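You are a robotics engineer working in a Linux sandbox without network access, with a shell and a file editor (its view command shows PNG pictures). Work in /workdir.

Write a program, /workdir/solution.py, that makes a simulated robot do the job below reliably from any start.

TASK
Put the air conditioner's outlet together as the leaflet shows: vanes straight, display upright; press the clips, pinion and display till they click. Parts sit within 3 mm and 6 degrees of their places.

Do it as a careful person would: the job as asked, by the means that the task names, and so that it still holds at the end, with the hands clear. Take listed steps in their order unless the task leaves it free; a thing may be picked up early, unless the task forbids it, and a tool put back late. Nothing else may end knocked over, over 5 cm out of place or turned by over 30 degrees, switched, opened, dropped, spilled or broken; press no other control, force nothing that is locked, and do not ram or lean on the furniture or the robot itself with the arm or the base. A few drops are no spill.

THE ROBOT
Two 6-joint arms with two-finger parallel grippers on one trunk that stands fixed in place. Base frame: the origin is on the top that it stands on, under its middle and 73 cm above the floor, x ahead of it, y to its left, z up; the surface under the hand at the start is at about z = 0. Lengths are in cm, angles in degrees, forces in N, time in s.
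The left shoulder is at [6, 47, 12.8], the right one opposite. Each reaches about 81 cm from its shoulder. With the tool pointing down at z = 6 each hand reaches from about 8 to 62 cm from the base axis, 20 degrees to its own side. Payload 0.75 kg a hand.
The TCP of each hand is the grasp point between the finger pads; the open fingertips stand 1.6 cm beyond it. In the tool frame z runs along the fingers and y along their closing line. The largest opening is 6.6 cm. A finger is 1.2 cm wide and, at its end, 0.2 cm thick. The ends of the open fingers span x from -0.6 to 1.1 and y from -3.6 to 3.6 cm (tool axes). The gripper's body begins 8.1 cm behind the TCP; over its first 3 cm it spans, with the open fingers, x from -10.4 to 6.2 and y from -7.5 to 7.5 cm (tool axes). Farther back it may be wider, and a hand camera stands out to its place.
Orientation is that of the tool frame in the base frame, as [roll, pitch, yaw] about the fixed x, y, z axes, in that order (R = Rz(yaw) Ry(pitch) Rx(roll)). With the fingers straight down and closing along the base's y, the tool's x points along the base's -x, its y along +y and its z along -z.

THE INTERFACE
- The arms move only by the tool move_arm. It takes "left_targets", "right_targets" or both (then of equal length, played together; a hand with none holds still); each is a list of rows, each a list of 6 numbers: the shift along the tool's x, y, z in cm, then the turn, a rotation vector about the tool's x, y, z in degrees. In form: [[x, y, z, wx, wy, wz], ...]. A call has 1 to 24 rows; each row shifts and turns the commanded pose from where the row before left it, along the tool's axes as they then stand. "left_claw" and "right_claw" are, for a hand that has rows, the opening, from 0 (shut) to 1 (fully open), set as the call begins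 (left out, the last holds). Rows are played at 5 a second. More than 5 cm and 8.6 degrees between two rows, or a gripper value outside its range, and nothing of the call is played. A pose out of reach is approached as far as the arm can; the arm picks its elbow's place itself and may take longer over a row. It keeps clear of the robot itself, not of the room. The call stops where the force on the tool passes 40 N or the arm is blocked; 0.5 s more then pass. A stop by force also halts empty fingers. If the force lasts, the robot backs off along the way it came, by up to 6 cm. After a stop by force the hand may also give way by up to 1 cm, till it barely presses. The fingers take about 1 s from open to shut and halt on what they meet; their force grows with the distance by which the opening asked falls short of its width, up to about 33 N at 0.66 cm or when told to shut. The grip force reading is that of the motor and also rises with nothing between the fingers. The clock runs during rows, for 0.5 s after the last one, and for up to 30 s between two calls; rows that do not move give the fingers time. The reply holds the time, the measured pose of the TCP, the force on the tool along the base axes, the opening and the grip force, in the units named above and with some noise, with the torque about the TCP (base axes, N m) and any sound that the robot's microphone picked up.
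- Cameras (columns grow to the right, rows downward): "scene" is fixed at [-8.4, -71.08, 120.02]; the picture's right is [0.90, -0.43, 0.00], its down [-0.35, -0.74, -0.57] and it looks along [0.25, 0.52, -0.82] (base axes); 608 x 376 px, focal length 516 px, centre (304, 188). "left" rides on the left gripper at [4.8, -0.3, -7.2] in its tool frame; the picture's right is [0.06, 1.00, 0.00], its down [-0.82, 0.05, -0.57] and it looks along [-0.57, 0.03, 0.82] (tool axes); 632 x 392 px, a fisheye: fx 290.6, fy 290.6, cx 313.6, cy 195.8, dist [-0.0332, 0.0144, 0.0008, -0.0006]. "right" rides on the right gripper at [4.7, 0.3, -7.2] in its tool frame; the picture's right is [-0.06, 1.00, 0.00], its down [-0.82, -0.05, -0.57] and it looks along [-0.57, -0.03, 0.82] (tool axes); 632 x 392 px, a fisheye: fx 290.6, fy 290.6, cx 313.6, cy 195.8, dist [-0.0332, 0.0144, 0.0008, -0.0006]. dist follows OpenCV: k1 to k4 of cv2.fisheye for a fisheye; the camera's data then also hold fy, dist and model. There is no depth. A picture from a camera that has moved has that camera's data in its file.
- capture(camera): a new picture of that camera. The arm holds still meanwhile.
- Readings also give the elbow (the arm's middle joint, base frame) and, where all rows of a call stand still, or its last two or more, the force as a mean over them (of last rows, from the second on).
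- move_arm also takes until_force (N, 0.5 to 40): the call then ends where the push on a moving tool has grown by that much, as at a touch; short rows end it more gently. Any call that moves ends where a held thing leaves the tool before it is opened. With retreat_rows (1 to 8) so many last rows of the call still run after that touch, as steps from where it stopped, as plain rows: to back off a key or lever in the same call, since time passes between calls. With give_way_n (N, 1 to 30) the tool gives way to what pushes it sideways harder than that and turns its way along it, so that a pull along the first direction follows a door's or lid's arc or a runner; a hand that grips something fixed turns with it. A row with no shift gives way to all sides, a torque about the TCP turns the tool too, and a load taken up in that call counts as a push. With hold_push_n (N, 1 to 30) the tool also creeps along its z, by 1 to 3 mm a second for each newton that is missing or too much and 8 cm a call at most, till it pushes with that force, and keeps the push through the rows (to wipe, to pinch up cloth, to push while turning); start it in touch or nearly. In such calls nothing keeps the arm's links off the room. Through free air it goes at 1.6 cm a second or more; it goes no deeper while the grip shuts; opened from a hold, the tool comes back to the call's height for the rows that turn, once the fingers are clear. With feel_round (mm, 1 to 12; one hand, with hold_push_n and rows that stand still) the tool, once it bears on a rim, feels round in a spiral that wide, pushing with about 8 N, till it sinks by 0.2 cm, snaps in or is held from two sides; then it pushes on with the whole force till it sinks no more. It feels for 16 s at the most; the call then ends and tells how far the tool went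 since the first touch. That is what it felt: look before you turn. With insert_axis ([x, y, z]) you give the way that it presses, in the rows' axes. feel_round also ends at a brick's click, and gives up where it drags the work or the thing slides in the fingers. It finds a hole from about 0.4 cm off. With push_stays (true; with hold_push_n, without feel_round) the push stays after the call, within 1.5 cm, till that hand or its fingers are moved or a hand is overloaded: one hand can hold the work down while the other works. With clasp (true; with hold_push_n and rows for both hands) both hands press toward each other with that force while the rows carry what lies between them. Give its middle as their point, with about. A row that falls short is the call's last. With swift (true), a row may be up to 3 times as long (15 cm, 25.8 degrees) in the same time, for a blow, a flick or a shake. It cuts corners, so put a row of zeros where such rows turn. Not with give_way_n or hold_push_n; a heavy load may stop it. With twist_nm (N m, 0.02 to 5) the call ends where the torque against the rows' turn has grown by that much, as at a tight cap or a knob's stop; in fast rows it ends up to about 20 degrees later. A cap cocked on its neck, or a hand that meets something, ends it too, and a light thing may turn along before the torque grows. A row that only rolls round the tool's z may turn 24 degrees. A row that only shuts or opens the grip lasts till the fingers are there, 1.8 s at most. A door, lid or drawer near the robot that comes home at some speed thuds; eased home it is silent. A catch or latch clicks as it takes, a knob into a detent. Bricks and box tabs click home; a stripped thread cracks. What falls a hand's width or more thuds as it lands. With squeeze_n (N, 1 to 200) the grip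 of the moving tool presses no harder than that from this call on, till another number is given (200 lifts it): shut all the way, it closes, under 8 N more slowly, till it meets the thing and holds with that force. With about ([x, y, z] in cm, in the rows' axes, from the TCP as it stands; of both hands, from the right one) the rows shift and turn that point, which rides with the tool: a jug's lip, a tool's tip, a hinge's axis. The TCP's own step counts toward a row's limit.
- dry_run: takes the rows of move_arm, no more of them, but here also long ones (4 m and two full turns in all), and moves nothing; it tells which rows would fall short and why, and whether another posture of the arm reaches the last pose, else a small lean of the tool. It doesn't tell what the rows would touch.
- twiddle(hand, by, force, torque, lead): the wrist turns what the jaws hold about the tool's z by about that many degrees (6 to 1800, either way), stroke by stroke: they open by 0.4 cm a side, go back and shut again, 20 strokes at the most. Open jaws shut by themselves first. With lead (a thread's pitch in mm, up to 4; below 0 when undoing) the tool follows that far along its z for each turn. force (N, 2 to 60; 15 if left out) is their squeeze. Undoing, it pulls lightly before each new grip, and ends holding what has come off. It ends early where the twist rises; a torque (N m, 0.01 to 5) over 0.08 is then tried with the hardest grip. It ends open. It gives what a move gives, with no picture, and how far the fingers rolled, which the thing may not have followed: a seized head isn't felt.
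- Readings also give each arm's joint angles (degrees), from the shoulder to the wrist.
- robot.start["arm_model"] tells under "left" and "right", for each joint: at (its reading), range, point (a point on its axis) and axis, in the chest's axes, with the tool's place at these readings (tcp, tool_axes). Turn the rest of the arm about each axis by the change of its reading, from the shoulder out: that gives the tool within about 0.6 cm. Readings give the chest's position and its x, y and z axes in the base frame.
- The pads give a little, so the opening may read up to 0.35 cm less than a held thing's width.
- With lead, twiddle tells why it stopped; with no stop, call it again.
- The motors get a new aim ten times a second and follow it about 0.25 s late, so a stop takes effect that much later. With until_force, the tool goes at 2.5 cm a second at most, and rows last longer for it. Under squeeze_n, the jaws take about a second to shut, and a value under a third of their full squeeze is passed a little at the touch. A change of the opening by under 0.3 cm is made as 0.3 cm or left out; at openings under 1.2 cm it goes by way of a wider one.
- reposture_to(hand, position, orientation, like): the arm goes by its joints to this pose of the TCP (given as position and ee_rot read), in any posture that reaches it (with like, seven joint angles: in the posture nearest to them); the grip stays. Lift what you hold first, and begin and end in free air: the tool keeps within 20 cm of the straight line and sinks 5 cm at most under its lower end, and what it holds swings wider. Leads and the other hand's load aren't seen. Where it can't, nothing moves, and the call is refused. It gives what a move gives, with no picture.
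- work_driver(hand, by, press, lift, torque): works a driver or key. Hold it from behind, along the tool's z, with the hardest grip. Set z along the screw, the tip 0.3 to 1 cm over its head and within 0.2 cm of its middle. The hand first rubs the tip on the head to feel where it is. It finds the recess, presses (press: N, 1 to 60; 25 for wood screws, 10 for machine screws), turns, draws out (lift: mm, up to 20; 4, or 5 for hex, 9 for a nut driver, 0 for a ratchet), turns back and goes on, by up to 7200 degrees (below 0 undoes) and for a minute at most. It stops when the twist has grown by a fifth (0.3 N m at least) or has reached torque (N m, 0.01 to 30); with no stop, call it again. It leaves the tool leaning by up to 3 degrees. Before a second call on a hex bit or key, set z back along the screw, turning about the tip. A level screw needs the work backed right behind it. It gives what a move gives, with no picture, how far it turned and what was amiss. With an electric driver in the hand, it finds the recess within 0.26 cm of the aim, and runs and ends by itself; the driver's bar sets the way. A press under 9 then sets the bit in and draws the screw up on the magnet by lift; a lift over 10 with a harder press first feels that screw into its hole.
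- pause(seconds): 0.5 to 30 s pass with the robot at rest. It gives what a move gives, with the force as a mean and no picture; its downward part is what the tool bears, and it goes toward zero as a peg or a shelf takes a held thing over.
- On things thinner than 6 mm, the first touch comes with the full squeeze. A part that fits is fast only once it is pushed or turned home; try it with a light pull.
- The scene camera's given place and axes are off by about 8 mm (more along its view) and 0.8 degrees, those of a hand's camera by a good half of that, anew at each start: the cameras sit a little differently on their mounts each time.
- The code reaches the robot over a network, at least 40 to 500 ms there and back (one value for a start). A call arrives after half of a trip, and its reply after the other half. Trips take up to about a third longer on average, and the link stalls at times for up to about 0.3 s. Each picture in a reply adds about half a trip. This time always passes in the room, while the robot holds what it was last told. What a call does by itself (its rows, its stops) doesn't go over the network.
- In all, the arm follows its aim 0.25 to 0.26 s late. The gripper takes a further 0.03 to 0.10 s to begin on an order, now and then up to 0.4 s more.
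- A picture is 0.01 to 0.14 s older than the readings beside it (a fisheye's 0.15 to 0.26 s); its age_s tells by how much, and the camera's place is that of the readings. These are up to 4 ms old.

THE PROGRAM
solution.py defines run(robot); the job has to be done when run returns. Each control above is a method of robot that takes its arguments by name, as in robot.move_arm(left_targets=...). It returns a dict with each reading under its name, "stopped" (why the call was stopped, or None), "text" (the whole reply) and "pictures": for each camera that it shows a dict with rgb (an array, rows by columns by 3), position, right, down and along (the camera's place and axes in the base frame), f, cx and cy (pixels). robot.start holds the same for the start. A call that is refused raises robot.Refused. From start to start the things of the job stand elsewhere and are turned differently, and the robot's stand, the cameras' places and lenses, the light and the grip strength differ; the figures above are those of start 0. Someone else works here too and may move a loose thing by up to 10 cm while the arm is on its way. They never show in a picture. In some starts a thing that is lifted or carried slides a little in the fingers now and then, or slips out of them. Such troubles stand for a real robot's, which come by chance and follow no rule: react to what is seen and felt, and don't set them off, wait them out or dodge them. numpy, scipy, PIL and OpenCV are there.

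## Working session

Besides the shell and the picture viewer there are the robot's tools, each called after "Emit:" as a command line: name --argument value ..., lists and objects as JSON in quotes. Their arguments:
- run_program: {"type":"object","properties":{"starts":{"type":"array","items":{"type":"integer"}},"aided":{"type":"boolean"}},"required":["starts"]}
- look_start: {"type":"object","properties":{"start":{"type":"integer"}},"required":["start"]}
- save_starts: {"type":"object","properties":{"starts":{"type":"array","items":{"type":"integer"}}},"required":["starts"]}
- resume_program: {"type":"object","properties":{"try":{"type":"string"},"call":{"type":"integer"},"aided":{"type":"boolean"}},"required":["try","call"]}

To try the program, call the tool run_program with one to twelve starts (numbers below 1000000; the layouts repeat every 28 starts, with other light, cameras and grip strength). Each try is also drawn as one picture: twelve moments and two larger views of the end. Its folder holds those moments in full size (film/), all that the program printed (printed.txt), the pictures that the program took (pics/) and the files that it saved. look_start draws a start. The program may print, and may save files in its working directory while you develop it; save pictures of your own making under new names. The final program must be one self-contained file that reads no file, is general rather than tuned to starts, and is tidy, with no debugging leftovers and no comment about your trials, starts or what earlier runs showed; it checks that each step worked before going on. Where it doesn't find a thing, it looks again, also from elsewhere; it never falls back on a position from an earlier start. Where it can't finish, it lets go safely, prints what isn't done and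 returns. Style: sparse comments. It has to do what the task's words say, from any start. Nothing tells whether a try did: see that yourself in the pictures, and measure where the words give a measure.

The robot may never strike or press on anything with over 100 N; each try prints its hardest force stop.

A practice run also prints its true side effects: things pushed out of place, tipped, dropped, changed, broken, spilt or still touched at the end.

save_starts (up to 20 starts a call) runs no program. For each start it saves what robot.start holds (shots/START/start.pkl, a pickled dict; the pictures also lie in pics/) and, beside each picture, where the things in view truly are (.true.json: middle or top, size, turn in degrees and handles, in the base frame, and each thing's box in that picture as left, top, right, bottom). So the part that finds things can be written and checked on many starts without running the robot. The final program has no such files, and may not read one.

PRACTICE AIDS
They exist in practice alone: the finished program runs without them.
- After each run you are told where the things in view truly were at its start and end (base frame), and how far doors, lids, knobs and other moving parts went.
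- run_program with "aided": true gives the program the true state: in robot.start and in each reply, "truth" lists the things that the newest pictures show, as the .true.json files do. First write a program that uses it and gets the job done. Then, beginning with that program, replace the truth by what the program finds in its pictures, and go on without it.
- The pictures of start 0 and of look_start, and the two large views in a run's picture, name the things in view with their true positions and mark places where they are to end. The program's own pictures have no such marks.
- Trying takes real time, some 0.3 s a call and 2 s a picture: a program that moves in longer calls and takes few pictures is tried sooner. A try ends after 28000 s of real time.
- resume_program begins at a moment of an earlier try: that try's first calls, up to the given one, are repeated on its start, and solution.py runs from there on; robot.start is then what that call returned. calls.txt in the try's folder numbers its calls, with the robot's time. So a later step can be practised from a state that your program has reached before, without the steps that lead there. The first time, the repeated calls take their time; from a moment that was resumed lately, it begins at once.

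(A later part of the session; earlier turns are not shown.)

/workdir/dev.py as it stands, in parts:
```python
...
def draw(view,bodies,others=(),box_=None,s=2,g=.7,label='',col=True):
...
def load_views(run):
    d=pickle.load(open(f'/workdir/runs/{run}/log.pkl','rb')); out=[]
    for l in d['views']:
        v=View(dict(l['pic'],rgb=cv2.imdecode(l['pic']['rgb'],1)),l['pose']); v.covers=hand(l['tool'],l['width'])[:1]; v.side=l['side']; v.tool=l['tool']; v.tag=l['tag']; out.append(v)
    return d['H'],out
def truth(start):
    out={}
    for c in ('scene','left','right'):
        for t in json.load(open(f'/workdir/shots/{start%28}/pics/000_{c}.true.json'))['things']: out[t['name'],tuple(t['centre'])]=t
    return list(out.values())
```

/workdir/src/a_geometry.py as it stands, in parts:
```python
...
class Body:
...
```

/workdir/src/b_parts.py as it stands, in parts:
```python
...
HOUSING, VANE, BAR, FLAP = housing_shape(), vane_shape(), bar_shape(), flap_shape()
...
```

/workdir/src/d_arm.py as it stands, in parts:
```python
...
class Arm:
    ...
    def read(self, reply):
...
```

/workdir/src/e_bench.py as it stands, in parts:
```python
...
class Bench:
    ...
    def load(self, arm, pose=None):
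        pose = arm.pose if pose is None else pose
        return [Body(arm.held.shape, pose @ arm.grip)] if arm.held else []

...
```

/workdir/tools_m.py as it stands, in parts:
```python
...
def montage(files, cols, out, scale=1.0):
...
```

```bash
cd /workdir && cat src/d_arm.py
```

```text
# ---------------------------------------------------------------- one arm

STILL = [0.0] * 6


class Trouble(Exception):
    pass


class Arm:
    """An arm with soft joints. `pose` is where the tool truly is, as far as the pictures have told."""

    OPEN = 6.6

    def __init__(self, robot, side):
        self.robot, self.side = robot, side
        model = robot.start['arm_model'][side]
        points = np.array(model['point'])
        self.sign = np.sign(model['axis'][0][2])
        self.shoulder = points[1] + robot.start['chest position']
        self.upper, self.fore = norm(points[3] - points[1]), norm(points[5] - points[3])
        self.hand = norm(model['tcp'] - points[5])
        self.crook = angle(points[3] - points[1], Z) * np.sign(
            np.cross(Z, points[3] - points[1]) @ model['axis'][1]) - model['at'][1]
        self.limits = np.delete(np.array(model['range'], float), 2, 0)
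        self.fixes, self.offsets, self.learnt = [], np.zeros(6), None
        self.held, self.grip = None, None
        self.read(robot.start)
        self.aim = self.q + self.slack(self.q).mean(0)
        self.mount = self.told_mount = inv(self.chain(self.q)[0]) @ camera_pose(robot.start['pictures'][side])

    # kinematics

    def chain(self, q):
        """The tool's pose for joint angles q, and a point and an axis for each joint."""
        s, c = self.sign, np.radians(self.crook)
        links = [(Z * s, (0, 0, 0)), (Y, (self.upper * np.sin(c), 0, self.upper * np.cos(c))), (Y, (0, 0, 0)),
                 (Z * s, (0, 0, self.fore)), (Y, (0, 0, 0)), (Z * s, (0, 0, self.hand))]
        turns = Rotation.from_rotvec([axis * a for (axis, _), a in zip(links, q)], degrees=True).as_matrix()
        R, p, joints = np.eye(3), self.shoulder, []
        for (axis, link), step in zip(links, turns):
            joints.append((p, R @ axis))
            R = R @ step
            p = p + R @ link
        T = move(p)
        T[:3, :3] = R
        return T, np.array(joints)

    def solve(self, T):
        d = T[:3, 3] - self.hand * T[:3, 2] - self.shoulder
        r, far = np.hypot(*d[:2]), min(norm(d), self.upper + self.fore - .01)
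        lean = np.arctan2(r, d[2]) - np.arccos((self.upper ** 2 + far ** 2 - self.fore ** 2) / (2 * self.upper * far))
        fore = np.degrees(np.arctan2(r - self.upper * np.sin(lean), d[2] - self.upper * np.cos(lean)))
        M = Rotation.from_euler('ZY', [heading(d), fore], degrees=True).as_matrix().T @ T[:3, :3]
        lift = np.degrees(lean) - self.crook
        return np.array([self.sign * heading(d), lift, fore - lift, self.sign * heading(M[:2, 2]),
                         np.degrees(np.arccos(np.clip(M[2, 2], -1, 1))), self.sign * heading((-M[2, 0], M[2, 1]))])

    def jacobian(self, q, about):
        joints = self.chain(q)[1]
        return np.vstack([np.radians(np.cross(joints[:, 1], about - joints[:, 0])).T, joints[:, 1].T])

    # what the readings miss: joint offsets, sag, a base offset and a smooth remainder

    DEVIATION = np.array([2, 1.2, 1.2, 2.5, 2, 2.5] + [.6] * 4 + [1.2, 1.2, .1] + [.05] * 3 + [.3] * 3)
    REMAINDER = np.diag([.08] * 3 + [.2] * 3) ** 2

    def features(self, q):
        T, joints = self.chain(q + self.offsets)
        J = self.jacobian(q + self.offsets, T[:3, 3])
        lever = np.cross(T[:3, 3] - 11 * T[:3, 2] - joints[1:5, 0], -Z)
        sag = (lever * joints[1:5, 1]).sum(1) / (50, 30, 9, 9)
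        return T, np.hstack([J, J[:, 1:5] * sag, np.eye(6)[:, :3], np.kron(np.eye(2), T[:3, :3])]) * self.DEVIATION

    def likeness(self, q):
        return np.exp(-((np.array([fix[0] for fix in self.fixes]) - q) ** 2).sum(1) / (2 * 25 ** 2))

    def learn(self, pose, cov):
        """Takes in that the tool is now at `pose`."""
        noise = cov + np.diag([.012] * 3 + [.04] * 3) ** 2
        apart = [fix for fix in self.fixes if abs(fix[0] - self.q).max() > 2.5]
        self.fixes = apart[:6] + apart[6:][-34:] + [(self.q, pose, noise)]
        for _ in range(2 if len(self.fixes) < 8 else 1):
            if self.learnt:
                self.offsets = self.learnt[3]
            poses, A = zip(*(self.features(fix[0]) for fix in self.fixes))
            A = np.vstack(A)
            y = np.concatenate([gap(T, fix[1]) for T, fix in zip(poses, self.fixes)])
            y += A[:, :6] @ (self.offsets / self.DEVIATION[:6])
            K = A @ A.T + np.kron([self.likeness(fix[0]) for fix in self.fixes], self.REMAINDER)
            K = np.linalg.inv(K + block_diag(*[fix[2] for fix in self.fixes]))
            self.learnt = A, K, K @ y, (A.T @ K @ y * self.DEVIATION)[:6]
        self.pose = self.predict(self.q)

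    def predict(self, q, doubt=False):
        T, a = self.features(q)
        cov = a @ a.T + self.REMAINDER
        if self.learnt:
            A, K, weights, _ = self.learnt
            k = a @ A.T + np.kron(self.likeness(q), self.REMAINDER)
            T = nudge(k @ weights - a[:, :6] @ (self.offsets / self.DEVIATION[:6]), T[:3, 3]) @ T
            cov = cov - k @ K @ k.T
        return cov if doubt else T

    def joints_for(self, T):
        q = self.solve(T) - self.offsets
        for _ in range(2):
            q = self.solve(T @ inv(self.predict(q)) @ self.chain(q)[0])
        return q

    def in_range(self, q):
        return bool((q > self.limits[:, 0] + 5).all() and (q < self.limits[:, 1] - 5).all()
                    and 30 < q[2] < 165 and q[4] > 18 and abs(q[3]) < 110)

    def bearing(self, point):
        return heading(point[:2] - self.shoulder[:2])

    # moving

    def read(self, reply):
        self.reply = reply
        T = move(reply[self.side + '_position'])
        T[:3, :3] = Rotation.from_euler('xyz', reply[self.side + '_ee_rot'], degrees=True).as_matrix()
        q = np.delete(np.array(reply[self.side + '_joint angles'], float), 2)
        F = self.chain(q)[0]
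        scale = np.repeat([.01, .06], 3)
        J = self.jacobian(q, F[:3, 3]) / scale[:, None]
        self.q = q + np.linalg.solve(J.T @ J + np.eye(6) / .06 ** 2, J.T @ (gap(F, T) / scale))
        self.pose = self.predict(self.q)
        self.width = reply[self.side + '_gripper_width']
        self.force = np.array(reply.get(self.side + '_mean force', reply[self.side + '_ft_force']), float)

    def slack(self, q):
        """How far each joint's aim lies from it while its angle shrinks, and while it grows."""
        reach = self.upper * np.sin(np.radians(q[1] + self.crook)) + self.fore * np.sin(np.radians(q[1] + q[2]))
        return np.array([[-.08, -.038 * reach, -.66, -.08, -.1, -.05], [.08, -.007 * reach, 0, .08, .1, .05]])

    def rows(self, poses, pace=1.0):
        rows = []
        for A, B in zip(poses, poses[1:]):
            D = inv(A) @ B
            n = int(max(norm(D[:3, 3]) / 4.9, norm(rotvec(D)) / 8.5) / pace) + 1
            for i in range(n):
                shift = turn(rotvec(D), -i / n)[:3, :3] @ D[:3, 3] / n
                rows.append([float(v) for v in (*shift, *rotvec(D) / n)])
        return rows

    def send(self, rows, aim, free=True, **options):
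        """Plays rows that end at the joint aims `aim`. Returns why they stopped, if they did."""
        for i in range(0, len(rows), 24):
            self.read(self.robot.move_arm(**{self.side + '_targets': rows[i:i + 24]}, **options))
            if self.reply['stopped']:
                self.aim = self.q
                return self.reply['stopped']
        self.aim = self.q + np.clip(aim - self.q, *self.slack(self.q) + [[-.3], [.3]]) if free else aim

    def play(self, path, pace=1.0, **options):
        """Follows a list of joint angles, taking up each joint's slack."""
        aims, last = [self.aim], self.q
        lag = np.clip(self.aim - self.q, *self.slack(self.q))
        for q in path:
            lag = np.clip(lag + 8 * (q - last), *self.slack(q))
            aims.append(q + lag)
            last = q
        return self.send(self.rows([self.chain(q)[0] for q in aims], pace) + [STILL], aims[-1], **options)

    def line(self, T, step=1.0, start=None):
        """Joint angles along the straight way to T."""
        start = self.pose if start is None else start
        v = gap(start, T)
        n = int(max(norm(v[:3]) / step, norm(v[3:]) / (3 * step))) + 1
        return [self.joints_for(nudge(v * (i + 1) / n, start[:3, 3]) @ start) for i in range(n)]

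    def slide(self, shifts, still=1, free=False, **options):
        """Shifts the aim by these vectors and leaves its orientation alone."""
        here = self.chain(self.joints_for(self.pose))[0]
        M = np.array([(inv(here) @ self.chain(self.joints_for(move(e / 2) @ self.pose))[0])[:3, 3] * 2 for e in (X, Y, Z)])
        steps = np.array(shifts, float) @ M
        rows = [[float(v) for v in (*step, 0, 0, 0)] for step in steps] + [STILL] * still
        return self.send(rows, self.solve(self.chain(self.aim)[0] @ move(steps.sum(0))), free, **options)

    def align(self, T, point=PAD, within=.04, turned=.6, tries=5):
        """Brings the tool's `point` over its place at T. The same way down each time makes the slack repeat."""
        side = .2 * apply(turn(Z, self.bearing(T[:3, 3])), Y)
        for i in range(tries + 1):
            miss = gap(self.pose, T, apply(self.pose, point))
            straight = abs(miss[5]) < turned * (1 + i / 4) and norm(miss[3:5]) < 1 + i / 4
            if straight and norm(miss[:2]) < within * (1 + i / 4) and abs(miss[2]) < .2:
                return True
            if i == tries:
                return False
            if straight and norm(miss[:3]) < 1:
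                self.slide([2.2 * Z + miss[:3] + side, 0 * Z, -.8 * Z - side, -.6 * Z, -.4 * Z, -.25 * Z, -.15 * Z], free=True)
            else:
                above = move(.9 * Z + side) @ T
                self.play(self.line(above, 1.5) + self.line(T, .25, above))

    def set_fingers(self, opening, squeeze=200):
        rows = [STILL] * int(3 + abs(opening - self.width) / 1.2)
        claw = float(np.clip(opening / self.OPEN, 0, 1))
        self.send(rows, self.aim, False, squeeze_n=squeeze, **{self.side + '_claw': claw})

    def capture(self):
        picture = self.robot.capture(camera=self.side)['pictures'][self.side]
        self.q = self.solve(camera_pose(picture) @ inv(self.told_mount))
        self.pose = self.predict(self.q)
        return View(picture, self.pose @ self.mount)
```

```bash
cd /workdir && cat src/e_bench.py && cat dev.py && cat tmp/t3.py && cat tools_m.py
```

```text
# ---------------------------------------------------------------- the bench: moving about and looking

def facing(yaw, lean=0.0):
    """Fingers down, then tipped by `lean` toward the heading `yaw`; the camera rides on the near side."""
    return turn(Z, yaw) @ turn(Y, 180 - lean)


def hand(pose, opening):
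    return [Body(fingers_shape(round(opening, 2)), pose), Body(PALM, pose)]


class Bench:
    def __init__(self, robot):
        self.robot = robot
        self.left, self.right = self.arms = Arm(robot, 'left'), Arm(robot, 'right')
        self.housing = None
        self.fixtures = [Body(POLE, np.eye(4))]
        self.parts = []

    def things(self, but=None):
        held = [arm.held for arm in self.arms]
        parts = [p for p in self.parts if p.pose is not None and p is not but and p not in held]
        return parts + self.fixtures + ([self.housing] if self.housing else [])

    def load(self, arm, pose=None):
        pose = arm.pose if pose is None else pose
        return [Body(arm.held.shape, pose @ arm.grip)] if arm.held else []

    def room(self, arm, pose, opening=None):
        """How far the hand at `pose`, and what it holds, stay from everything else."""
        ours = hand(pose, round(arm.width if opening is None else opening)) + self.load(arm, pose)
        return min(lowest(ours), clearance(ours, self.things(), 3.0))

    def reaches(self, arm, pose):
        q = arm.joints_for(pose)
        return arm.in_range(q) and norm(arm.predict(q)[:3, 3] - pose[:3, 3]) < .2

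    def swing(self, arm, A, B):
        """Joint angles for a way round the arm's own base, from pose A to pose B."""
        def polar(T):
            q = arm.joints_for(T)
            wrist = arm.chain(q)[1][4, 0] - arm.shoulder
            return np.r_[q[0], norm(wrist[:2]), wrist[2], q[3:]], q

        (a, qa), (b, qb) = polar(A), polar(B)
        n = int(max(abs(qa - qb).max() / 7, norm(A[:3, 3] - B[:3, 3]) / 3)) + 2
        path = []
        for t in (1 - np.cos(np.linspace(0, np.pi, n + 1)[1:])) / 4 + np.linspace(0, .5, n + 1)[1:]:
            p = a + t * (b - a)
            q = arm.solve(move(arm.shoulder + (p[1], 0, p[2] - arm.hand)) @ facing(0))
            path.append(np.r_[p[0], q[1:3], p[3:]])
        return path

    def routes(self, arm, goal):
        def raised(T, height):
            low = lowest(hand(T, round(arm.width)) + self.load(arm, T))
            return move(0, 0, max(height - low, 0)) @ T

        def drawn_in(T, reach):
            out = (T[:3, 3] - arm.shoulder) * (1, 1, 0)
            return move(unit(out) * min(reach - norm(out), 0)) @ T

        yield self.swing(arm, arm.pose, goal)
        for reach in (99, 42, 30):
            for height in (5.5, 9.5, 13):
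                A, B = raised(arm.pose, height), raised(goal, height)
                stops = [A, drawn_in(A, reach), drawn_in(B, reach), B]
                legs = [self.swing(arm, a, b) for a, b in zip(stops, stops[1:]) if norm(a - b) > .01]
                yield arm.line(A, 2) + sum(legs, []) + arm.line(goal, 1.5, B)

    def travel(self, arm, goal):
        """Moves the hand to `goal` by the first way that keeps clear of things and of the robot."""
        ends = [(T[:3, 3], self.room(arm, T)) for T in (arm.pose, goal)]

        def clear(q):
            T = arm.predict(q)
            wanted = min([2.5] + [room - .15 + .4 * norm(T[:2, 3] - p[:2]) for p, room in ends])
            return q[4] > 8 and self.room(arm, T) >= wanted

        for path in self.routes(arm, goal):
            if all(clear(q) for q in path) and self.allowed(arm, path):
                if arm.play(path):
                    raise Trouble('the %s arm was stopped on its way' % arm.side)
                return
        raise Trouble('the %s arm has no free way' % arm.side)

    def allowed(self, arm, path):
        poses = [arm.chain(q)[0] for q in [arm.q, *path[:-1][::-(1 + len(path) // 20)][::-1], path[-1]]]
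        rows = [[float(v) for v in (*D[:3, 3], *rotvec(D))] for D in (inv(A) @ B for A, B in zip(poses, poses[1:]))]
        return "robot's body" not in self.robot.dry_run(**{arm.side + '_targets': rows})['text']

    def rest(self, arm):
        return move(arm.shoulder + (24, 0, 5)) @ facing(0)

    def park(self, arm):
        if norm(arm.pose[:3, 3] - self.rest(arm)[:3, 3]) > 6:
            self.travel(arm, self.rest(arm))

    def vantage(self, arm, point, distance, yaw=None, lean=0):
        """A reachable pose of the hand from which its camera has `point` in plain view."""
        radial = arm.bearing(point)
        yaw = radial if yaw is None else yaw
        for extra in (0, 10, 20, 30, 40):
            for swerve in (0, 30, -30, 60, -60, 90, -90):
                T = turn(apply(turn(Z, radial), Y), -extra) @ facing(yaw + swerve, lean)
                T = move(point - apply(T, arm.mount[:3, 3] + distance * unit((-.25, 0, 1)))) @ T
                if self.reaches(arm, T) and self.room(arm, T) > 2:
                    return T
        raise Trouble('the %s camera cannot be brought over (%.0f, %.0f)' % (arm.side, *point[:2]))

    def look(self, arm):
        """A picture from the hand. Where the housing shows in it, the arm learns where it truly is."""
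        view = arm.capture()
        view.covers = hand(arm.pose, arm.width)[:1] + self.load(arm)
        view.anchored = False
        if self.housing is None:
            return view
        others = [b for b in self.things() if b is not self.housing]
        if len(Outline(view, [self.housing], others)) > 150:
            cov = arm.predict(arm.q, doubt=True) + np.diag([.06] * 3 + [.2] * 3) ** 2
            unsure = np.trace(cov[:3, :3]) > .25 ** 2
            D, support, left = fit(view, [self.housing], arm.pose[:3, 3], cov, others, tries=4 * unsure)
            if support > .62:
                arm.learn(inv(D) @ arm.pose, left)
                view.pose, view.anchored = arm.pose @ arm.mount, True
                view.covers = hand(arm.pose, arm.width)[:1] + self.load(arm)
        return view

    # calibration

    def fit_mount(self, arm):
        """Finds the camera's true place on the hand from the outline of the fingers."""
        cov = spread(np.eye(4), .35, .3)
        for opening in (6.6, 4, 2, .6, 6.6):
            arm.set_fingers(opening)
            view = arm.capture()
            D, support, left = fit(view, hand(arm.pose, arm.width)[:1], view.eye, cov, tries=3)
            if support > .7:
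                arm.mount, cov = inv(arm.pose) @ inv(D) @ view.pose, left + spread(np.eye(4), .01, .02)

    def spot_housing(self, view):
        """The likeliest pose of the housing: the patch of its size that is least like the table."""
        xs, ys = np.meshgrid(np.arange(0, 50, .5), np.arange(-40, 40, .5))
        points = np.stack([xs, ys, np.ones_like(xs)], -1)
        pixels = view.project(points)
        colour = view.sample(pixels)
        hidden = cast(view.eye, unit(points.reshape(-1, 3) - view.eye), view.covers)[1].reshape(xs.shape) >= 0
        warmth = (colour[..., 0] - colour[..., 2]) / (colour[..., 0] + colour[..., 2] + 10)
        seen = view.inside(pixels) & ~hidden & (colour.mean(-1) > 45)
        cold, warm = np.percentile(warmth[seen], (8, 70))
        pale = (np.clip((cold + warm - 2 * warmth) / (warm - cold), -1, 1) * seen).astype(np.float32)
        u, v = np.meshgrid(np.arange(-12, 12.1, .5), np.arange(-25, 25.1, .5))
        best = []
        for yaw in range(-20, 21, 2):
            local = abs(np.stack([u, v, 0 * u], -1) @ turn(Z, yaw)[:3, :3])[..., :2] - HOUSING.hi[1] * Y[:2] - 6.42 * X[:2]
            kernel = np.where(local.max(-1) < 0, 1, -1.0 * (local.max(-1) < 2.5)).astype(np.float32)
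            score = cv2.filter2D(pale, -1, kernel, borderType=cv2.BORDER_CONSTANT)
            i = np.unravel_index(score.argmax(), score.shape)
            best.append((score[i], xs[i], ys[i], yaw))
        _, x, y, yaw = max(best)
        return move(x, y, 0) @ turn(Z, yaw)

    def find_housing(self, arm):
        for y, yaw, distance in ((0, 20, 32), (6, 35, 30), (-3, 5, 34), (3, 50, 28)):
            self.travel(arm, self.vantage(arm, np.array([24, -arm.sign * y, 0]), distance, arm.sign * yaw))
            view = arm.capture()
            view.covers = hand(arm.pose, arm.width)[:1]
            guess = self.spot_housing(view)
            D, support, left = fit(view, [Body(HOUSING, guess)], guess[:3, 3], spread(np.eye(4), [.8, .8, 1.2], [3, 3, 2]), tries=6)
            if support > .65:
                seen = D @ guess
                if self.housing is None:
                    self.housing = Body(HOUSING, move(*seen[:2, 3], 0) @ turn(Z, heading(seen[:3, 0])))
                arm.learn(self.housing.pose @ inv(seen) @ arm.pose, spread(np.eye(4), .15, .3))
                return
        raise Trouble('the housing was not found')

    def calibrate(self, arm):
        self.fit_mount(arm)
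        self.find_housing(arm)
        stations = [(8, 26, 20, 0), (16, 22, 70, 0), (16, 20, -20, 0), (12, 24, 40, 30), (5, 18, 110, 0), (0, 18, 60, 25),
                    (18, 18, 20, -20), (10, 17, 0, 0)]
        for y, distance, yaw, lean in stations:
            point = apply(self.housing.pose, (0, -arm.sign * y, 0))
            self.travel(arm, self.vantage(arm, point, distance, arm.sign * yaw, lean))
            self.look(arm)
import glob,pickle,sys,json,os,time
sys.path.insert(0,"/workdir")
for _f in sorted(glob.glob('/workdir/src/[a-y]_*.py')): exec(compile(open(_f).read(),_f,'exec'))
from tools_m import montage
np.set_printoptions(suppress=True,precision=2,linewidth=170)
def draw(view,bodies,others=(),box_=None,s=2,g=.7,label='',col=True):
    im=(255*(view.rgb[:,:,::-1]/255.)**g).astype(np.uint8)
    x0,y0,x1,y1=box_ or (0,0,im.shape[1],im.shape[0])
    im=cv2.copyMakeBorder(im,200,200,200,200,0)[y0+200:y1+200,x0+200:x1+200]
    im=cv2.resize(im,None,fx=s,fy=s,interpolation=cv2.INTER_CUBIC)
    if bodies:
        o=Outline(view,bodies,others,limit=9999)
        if len(o):
            off,q=o.candidates(2); ok=((q>.25)&(abs(off)<1.2)).any(1)
            for p,k in zip(o.pixels,ok):
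                u=((p-(x0,y0)+.5)*s-.5).round().astype(int)
                if 0<=u[0]<im.shape[1]-1 and 0<=u[1]<im.shape[0]-1: im[u[1]:u[1]+1+(s>2.5),u[0]:u[0]+1+(s>2.5)]=(0,255,0) if k else (0,0,255)
    cv2.putText(im,str(label),(4,16),0,.55,(0,255,255),2)
    return im
def around(view,P,r):
    u=view.project(P).round().astype(int); u=np.clip(u,0,view.size); return (u[0]-r,u[1]-r,u[0]+r,u[1]+r)
def reading(r,h):
    T=move(r[h+'_position']); T[:3,:3]=Rotation.from_euler('xyz',r[h+'_ee_rot'],degrees=True).as_matrix(); return T
def bundle(make,par,free,items,rounds=(4,3,2.5,2.5),sig=.15,verbose=True,spacing=.12):
    """items: dicts view, poses (list), others, cov (prior on each item's common motion), about. Refines par & poses."""
    par=dict(par); p0=np.array([par[k] for k in free]); n=len(free)
    for it in items: it.setdefault('v',np.zeros(6))
    for span in rounds:
        S=Shape(make(par),spacing); dP=[]
        for k in free:
            q=dict(par); q[k]+=1e-3; dP.append((Shape(make(q),spacing,S.counts).points-S.points)/1e-3)
        dP=np.array(dP); data=[]
        for it in items:
            bs=[Body(S,T) for T in it['poses']]; o=Outline(it['view'],bs,it.get('others',()))
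            if len(o)<20: data.append(None); continue
            J=o.sensitivity(it['about']); Rs=np.array([T[:3,:3] for T in it['poses']])[o.owner]
            Jp=np.einsum('ni,nij,knj->nk',J[:,:3],Rs,dP[:,o.index]); data.append((o,o.candidates(span),J,Jp))
        x=np.zeros(n+6*len(items)); cur=np.array([par[k] for k in free])
        for sg in np.linspace(span*.6,span*.3,5):
            H=np.zeros((len(x),len(x))); b=np.zeros(len(x)); H[:n,:n]=np.eye(n)/sig**2; b[:n]=-(cur+x[:n]-p0)/sig**2
            for i,(it,d) in enumerate(zip(items,data)):
                sl=np.r_[n+6*i:n+6*i+6]; pr=np.linalg.inv(it['cov']); H[np.ix_(sl,sl)]+=pr; b[sl]-=pr@(it['v']+x[sl])
                if d is None: continue
                o,f,J,Jp=d; idx=np.r_[:n,sl]; A=np.hstack([Jp,J]); m,w=o.match(f,A@x[idx],sg); w=w*.4
                H[np.ix_(idx,idx)]+=(A.T*w)@A; b[idx]+=A.T@(w*m)
            x+=np.linalg.solve(H,b)
        for k,d in zip(free,x): par[k]+=d
        for i,it in enumerate(items):
            v=x[n+6*i:n+6*i+6]; D=nudge(v,it['about']); it['poses']=[D@T for T in it['poses']]; it['v']=it['v']+v
    sd=np.sqrt(np.diag(np.linalg.inv(H)))[:n]
    S=Shape(make(par),spacing)
    if verbose:
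        print(' '.join('%s=%.3f(%d)'%(k,par[k],1000*e) for k,e in zip(free,sd)))
        print('support',np.array([Outline(it['view'],[Body(S,T) for T in it['poses']],it.get('others',())).support() for it in items]))
    return par,S
def bundle2(make,par,free,groups,rounds=(4,3,2.5,2.5),sig=.15,spacing=.12):
    """groups: dict(views=[(view,arg)], pose, cov, about); make(par,arg) -> solids."""
    par=dict(par); p0=np.array([par[k] for k in free]); n=len(free)
    for g in groups: g.setdefault('v',np.zeros(6))
    for span in rounds:
        cache={}; data=[]
        for i,g in enumerate(groups):
            for v,arg in g['views']:
                if arg not in cache:
                    S=Shape(make(par,arg),spacing); cache[arg]=S,np.array([(Shape(make({**par,k:par[k]+1e-3},arg),spacing,S.counts).points-S.points)/1e-3 for k in free])
                S,dP=cache[arg]; o=Outline(v,[Body(S,g['pose'])],g.get('others',()))
                if 'keep' in g:
                    k=g['keep'](S.points[o.index])
                    for a in ('points','normals','pixels','contrast','strength','owner','index','weight'): setattr(o,a,getattr(o,a)[k])
                if len(o)<20: continue
                J=o.sensitivity(g['about']); data.append((i,o,o.candidates(span),np.hstack([np.einsum('ni,ij,knj->nk',J[:,:3],g['pose'][:3,:3],dP[:,o.index]),J])))
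        x=np.zeros(n+6*len(groups)); cur=np.array([par[k] for k in free])
        for sg in np.linspace(span*.6,span*.3,5):
            H=np.zeros((len(x),len(x))); b=np.zeros(len(x)); H[:n,:n]=np.eye(n)/sig**2; b[:n]=-(cur+x[:n]-p0)/sig**2
            for i,g in enumerate(groups):
                sl=np.r_[n+6*i:n+6*i+6]; pr=np.linalg.inv(g['cov']); H[np.ix_(sl,sl)]+=pr; b[sl]-=pr@(g['v']+x[sl])
            for i,o,f,A in data:
                idx=np.r_[:n,n+6*i:n+6*i+6]; m,w=o.match(f,A@x[idx],sg); w=w*.4
                H[np.ix_(idx,idx)]+=(A.T*w)@A; b[idx]+=A.T@(w*m)
            x+=np.linalg.solve(H,b)
        for k,d in zip(free,x): par[k]+=d
        for i,g in enumerate(groups):
            v=x[n+6*i:n+6*i+6]; g['pose']=nudge(v,g['about'])@g['pose']; g['v']=g['v']+v
    sd=np.sqrt(np.diag(np.linalg.inv(H)))[:n]
    print(' '.join('%s=%.3f(%d)'%(k,par[k],1000*e) for k,e in zip(free,sd)))
    print('support',np.array([o.support() for i,o,f,A in data]))
    return par
def load_views(run):
    d=pickle.load(open(f'/workdir/runs/{run}/log.pkl','rb')); out=[]
    for l in d['views']:
        v=View(dict(l['pic'],rgb=cv2.imdecode(l['pic']['rgb'],1)),l['pose']); v.covers=hand(l['tool'],l['width'])[:1]; v.side=l['side']; v.tool=l['tool']; v.tag=l['tag']; out.append(v)
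    return d['H'],out
def truth(start):
    out={}
    for c in ('scene','left','right'):
        for t in json.load(open(f'/workdir/shots/{start%28}/pics/000_{c}.true.json'))['things']: out[t['name'],tuple(t['centre'])]=t
    return list(out.values())
import pickle,time
def run(robot):
    np.set_printoptions(suppress=True,precision=2,linewidth=170)
    b=Bench(robot); log=[]
    global fit
    fit0=fit
    def fit(view,bodies,about,cov,*a,**k):
        r=fit0(view,bodies,about,cov,*a,**k); print('%.2f/%.1f'%(r[1],10*norm(gap(np.eye(4),r[0],about)[:3])),end=' '); return r
    cap=Arm.capture
    def capture(self):
        v=cap(self); log.append(dict(view=v,side=self.side,q=self.q,width=self.width,tag=tag[0])); return v
    Arm.capture=capture; tag=['cal']
    try:
        b.park(b.left)
        for arm in (b.right,b.left):
            tag[0]='cal'
            b.calibrate(arm); print(arm.side,'mount',gap(arm.told_mount,arm.mount),'offsets',arm.offsets,len(arm.fixes),'cpu',time.process_time())
            tag[0]='survey'
            pts=[(8,2),(6,-14),(12,-28),(24,-14),(34,-2),(42,-18),(28,-32),(50,-32),(50,-48),(28,-48)] if arm is b.right else [(10,12),(34,10),(22,34),(34,36)]
            b.fixtures.append(Body(Shape([box(0,1,-34,30,0,32,WHITE)],1),move(46,0,0)@turn(Y,18)))
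            for p in pts:
                try: b.travel(arm,b.vantage(arm,np.array([*p,0.]),27,lean=10))
                except Trouble as e: print(p,e); continue
                b.look(arm)
            tag[0]='leaflet'; b.travel(arm,move(22,-arm.sign*8,16)@facing(arm.sign*10,35)); b.look(arm); b.park(arm); b.fixtures.pop()
    finally:
        out=[]
        for l in log:
            v=l['view']; arm=getattr(b,l['side']); T=arm.predict(l['q'])
            out.append(dict(l,view=None,pic=dict(rgb=cv2.imencode('.png',v.rgb)[1],f=v.focal[0],fy=v.focal[1],cx=v.centre[0],cy=v.centre[1],dist=v.dist,model='fisheye'),tool=T,pose=T@arm.mount))
        pickle.dump(dict(H=b.housing and b.housing.pose,views=[o for o in out if o['tag']!='cal'],cal=[dict(o,pic=None) for o in out if o['tag']=='cal']),open('log.pkl','wb'))
    print('cpu',time.process_time())
import cv2, numpy as np, sys
def montage(files, cols, out, scale=1.0):
    ims=[cv2.imread(f) if isinstance(f,str) else f for f in files]
    h=max(i.shape[0] for i in ims); w=max(i.shape[1] for i in ims)
    rows=(len(ims)+cols-1)//cols
    M=np.zeros((rows*h,cols*w,3),np.uint8)
    for k,i in enumerate(ims):
        M[k//cols*h:k//cols*h+i.shape[0],k%cols*w:k%cols*w+i.shape[1]]=i
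    if scale!=1: M=cv2.resize(M,None,fx=scale,fy=scale,interpolation=cv2.INTER_CUBIC if scale>1 else cv2.INTER_AREA)
    cv2.imwrite(out,M)
if __name__=='__main__':
    montage(sys.argv[4:],int(sys.argv[2]),sys.argv[1],float(sys.argv[3]))
```

View /workdir/start0/pics/000_scene.png

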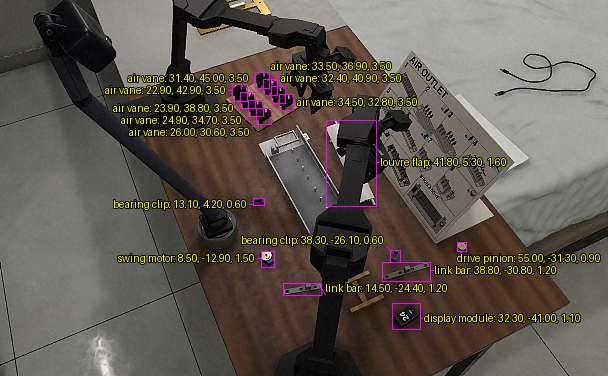

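```bash
cd /workdir && export OMP_NUM_THREADS=1 OPENBLAS_NUM_THREADS=1 && python3 -c "
exec(open('dev.py').read())
H,vs=load_views('016_start9')
montage([draw(v,[Body(HOUSING,H)],s=1,label='%d %s'%(i,v.side)) for i,v in enumerate(vs)],4,'tmp/m.png',.75)
for t in truth(9): print(t)
"; ls shots/9 shots/9/pics; ls runs/016_start9; cat runs/016_start9/calls.txt | tail -5
```

```text
{'name': 'air vane', 'centre': [19.2, 39.5, 3.5], 'size': [1.3, 5.2, 5.5], 'yaw': -89.0, 'tilt': 0, 'foot_top_z': [0.8, 6.3], 'box': [561, 0, 617, 68]}
{'name': 'air vane', 'centre': [19.3, 35.3, 3.5], 'size': [1.3, 5.2, 5.5], 'yaw': -89.0, 'tilt': 0, 'foot_top_z': [0.8, 6.3], 'box': [547, -4, 603, 62]}
{'name': 'air vane', 'centre': [19.4, 31.1, 3.5], 'size': [1.3, 5.2, 5.5], 'yaw': -89.0, 'tilt': 0, 'foot_top_z': [0.8, 6.3], 'box': [531, -9, 587, 57]}
{'name': 'air vane', 'centre': [19.5, 26.9, 3.5], 'size': [1.3, 5.2, 5.5], 'yaw': -89.0, 'tilt': 0, 'foot_top_z': [0.8, 6.3], 'box': [513, -13, 569, 52]}
{'name': 'air vane', 'centre': [28.0, 39.7, 3.5], 'size': [1.3, 5.2, 5.5], 'yaw': -89.0, 'tilt': 0, 'foot_top_z': [0.8, 6.3], 'box': [567, 62, 604, 110]}
{'name': 'air vane', 'centre': [28.1, 35.5, 3.5], 'size': [1.3, 5.2, 5.5], 'yaw': -89.0, 'tilt': 0, 'foot_top_z': [0.8, 6.3], 'box': [552, 60, 591, 108]}
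{'name': 'air vane', 'centre': [28.2, 31.3, 3.5], 'size': [1.3, 5.2, 5.5], 'yaw': -89.0, 'tilt': 0, 'foot_top_z': [0.8, 6.3], 'box': [536, 58, 576, 106]}
{'name': 'air vane', 'centre': [28.3, 27.1, 3.5], 'size': [1.3, 5.2, 5.5], 'yaw': -89.0, 'tilt': 0, 'foot_top_z': [0.8, 6.3], 'box': [518, 56, 558, 104]}
{'name': 'link bar', 'centre': [15.4, -20.7, 1.6], 'size': [12.4, 1.3, 2.4], 'yaw': -179.0, 'tilt': 4, 'foot_top_z': [0.0, 3.3], 'box': [129, -56, 206, 55]}
{'name': 'link bar', 'centre': [24.9, -4.9, 2.0], 'size': [12.4, 1.3, 2.4], 'yaw': -76.0, 'tilt': 0, 'foot_top_z': [0.8, 3.2], 'box': [254, 25, 363, 70]}
{'name': 'louvre flap', 'centre': [42.1, -0.4, 1.6], 'size': [32.0, 4.5, 1.0], 'yaw': -92.0, 'tilt': 0, 'foot_top_z': [1.1, 2.1], 'box': [238, 156, 410, 196]}
{'name': 'swing motor', 'centre': [54.3, -34.5, 1.5], 'size': [2.8, 3.6, 2.9], 'yaw': -136.0, 'tilt': 0, 'foot_top_z': [0.0, 2.9]}
{'name': 'bearing clip', 'centre': [12.4, -16.5, 0.6], 'size': [1.2, 2.7, 1.5], 'yaw': 39.0, 'tilt': 90, 'foot_top_z': [0.0, 1.2], 'box': [182, -49, 213, -19]}
{'name': 'bearing clip', 'centre': [19.5, -28.0, 0.6], 'size': [1.2, 2.7, 1.5], 'yaw': -41.0, 'tilt': 90, 'foot_top_z': [0.0, 1.2], 'box': [112, 29, 140, 57]}
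{'name': 'drive pinion', 'centre': [40.1, -21.3, 0.9], 'size': [2.2, 2.2, 1.7], 'yaw': 117.0, 'tilt': 0, 'foot_top_z': [0.0, 1.7]}
{'name': 'display module', 'centre': [39.2, -29.2, 1.1], 'size': [3.2, 5.6, 2.2], 'yaw': -118.0, 'tilt': 0, 'foot_top_z': [0.0, 2.2], 'box': [142, 154, 168, 176]}
shots/9:
pics
start.pkl

shots/9/pics:
000_left.json
000_left.png
000_left.true.json
000_right.json
000_right.png
000_right.true.json
000_scene.json
000_scene.png
000_scene.true.json
calls.txt
film
film.png
log.pkl
pics
printed.txt
solution.py
121 132.7 s dry_run
122 136.5 s move_arm
123 136.6 s capture
124 137.0 s dry_run
125 140.8 s move_arm
```

View /workdir/tmp/m.png

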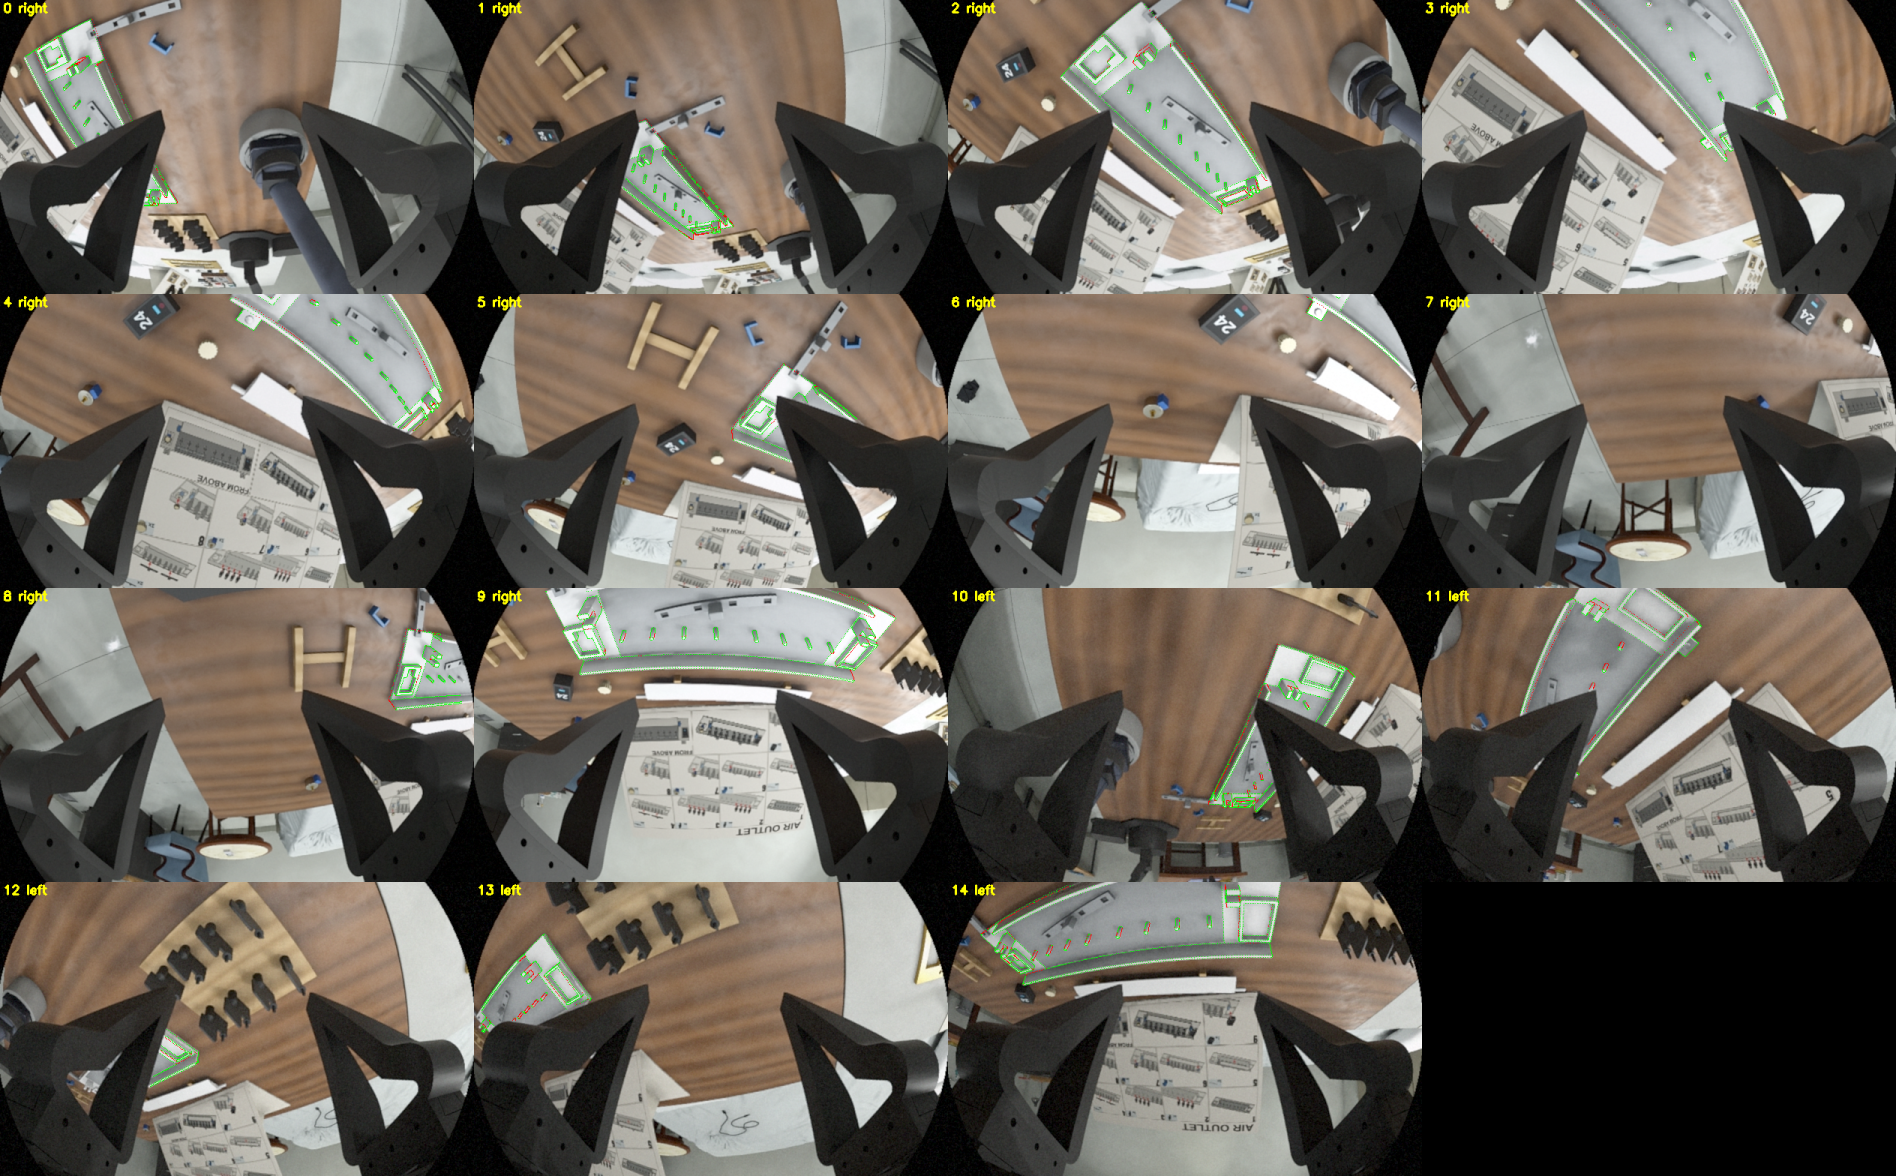

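```bash
cd /workdir && export OMP_NUM_THREADS=1 OPENBLAS_NUM_THREADS=1 && python3 -c "
import json
d=json.load(open('shots/9/pics/000_scene.true.json')); print([(k,str(v)[:300]) for k,v in d.items() if k!='things']); print([t['name'] for t in d['things']])
"; cat tmp/tri.py | head -30; python3 -c "
exec(open('dev.py').read())
H,vs=load_views('016_start9')
montage([draw(vs[i],[],s=1.5,label=i) for i in (9,14,4,6)],2,'tmp/m.png',1)
"
```

```text
[('time_s', '0.0')]
['air vane', 'air vane', 'air vane', 'air vane', 'air vane', 'air vane', 'air vane', 'air vane', 'link bar', 'link bar', 'louvre flap', 'swing motor', 'bearing clip', 'bearing clip', 'drive pinion', 'display module']
import sys; sys.path.insert(0,'/workdir')
import pickle,numpy as np
from kin import *
from scipy.optimize import least_squares
L=pickle.load(open('/workdir/tmp/log6.pkl','rb'))
def ba(obs,L=L,sp=.3,sr=2.):
    ks=sorted({k for o in obs.values() for k in o}); names=list(obs)
    def cam(k,x):
        c=dict(L[k]['pic']); R=Rot.from_rotvec(x[3:],degrees=True).as_matrix()
        c['position']=c['position']+x[:3]
        for a in('right','down','along'): c[a]=R@c[a]
        return c
    P0=[onplane(L[list(o)[0]]['pic'],list(o.values())[0],1.5)[0] for o in obs.values()]
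    def res(x):
        r=[]; cs={k:cam(k,x[6*i:6*i+6]) for i,k in enumerate(ks)}
        for j,n in enumerate(names):
            for k,uv in obs[n].items(): r+=list(project(cs[k],x[6*len(ks)+3*j:][:3])[0]-uv)
        return np.r_[r,(x[:6*len(ks)].reshape(-1,6)/[sp,sp,sp,sr,sr,sr]).ravel()]
    s=least_squares(res,np.r_[np.zeros(6*len(ks)),np.ravel(P0)],loss='soft_l1')
    print('rms',np.sqrt(np.mean(s.fun**2))); print(dict(zip(ks,s.x[:6*len(ks)].reshape(-1,6).round(1).tolist())))
    return dict(zip(names,s.x[6*len(ks):].reshape(-1,3)))
if __name__=='__main__':
  obs=dict(A={0:(279,104),6:(287,55),2:(359,114),1:(324,94),5:(230,167)},B={0:(356,105),6:(367,55),2:(357,184),1:(375,144),5:(301,167)},
  C={0:(354,201),6:(367,171),2:(259,185),1:(309,211),5:(304,230)},D={0:(283,201),6:(283,171),2:(255,116),1:(256,169),5:(243,230)},
  E={1:(396,22),2:(453,111),3:(119,29),5:(209,64)},F={0:(279,242),6:(272,218),2:(212,120),1:(226,197),5:(246,262)},
  p8={1:(389,222),2:(319,247),3:(228,150),5:(364,206),6:(445,103)},p7={1:(425,255),2:(320,293),3:(297,147),6:(507,111),0:(480,154)},
  p6={2:(321,329),3:(369,147),6:(553,119),0:(526,158)},p4={3:(505,153),0:(595,163)},
  G={1:(465,101),3:(185,2),5:(340,74)},cn={0:(386,40),3:(168,50),5:(322,127)},cf={0:(385,73),3:(168,80),5:(321,156)},
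  notchR={0:(301,112),6:(305,63),1:(330,115)},notchL={0:(335,112),6:(341,63),1:(353,137)},inFL={0:(345,193),6:(356,161),2:(266,177)},inFR={0:(292,193),6:(293,161),2:(265,123)})
  P=ba(obs)
```

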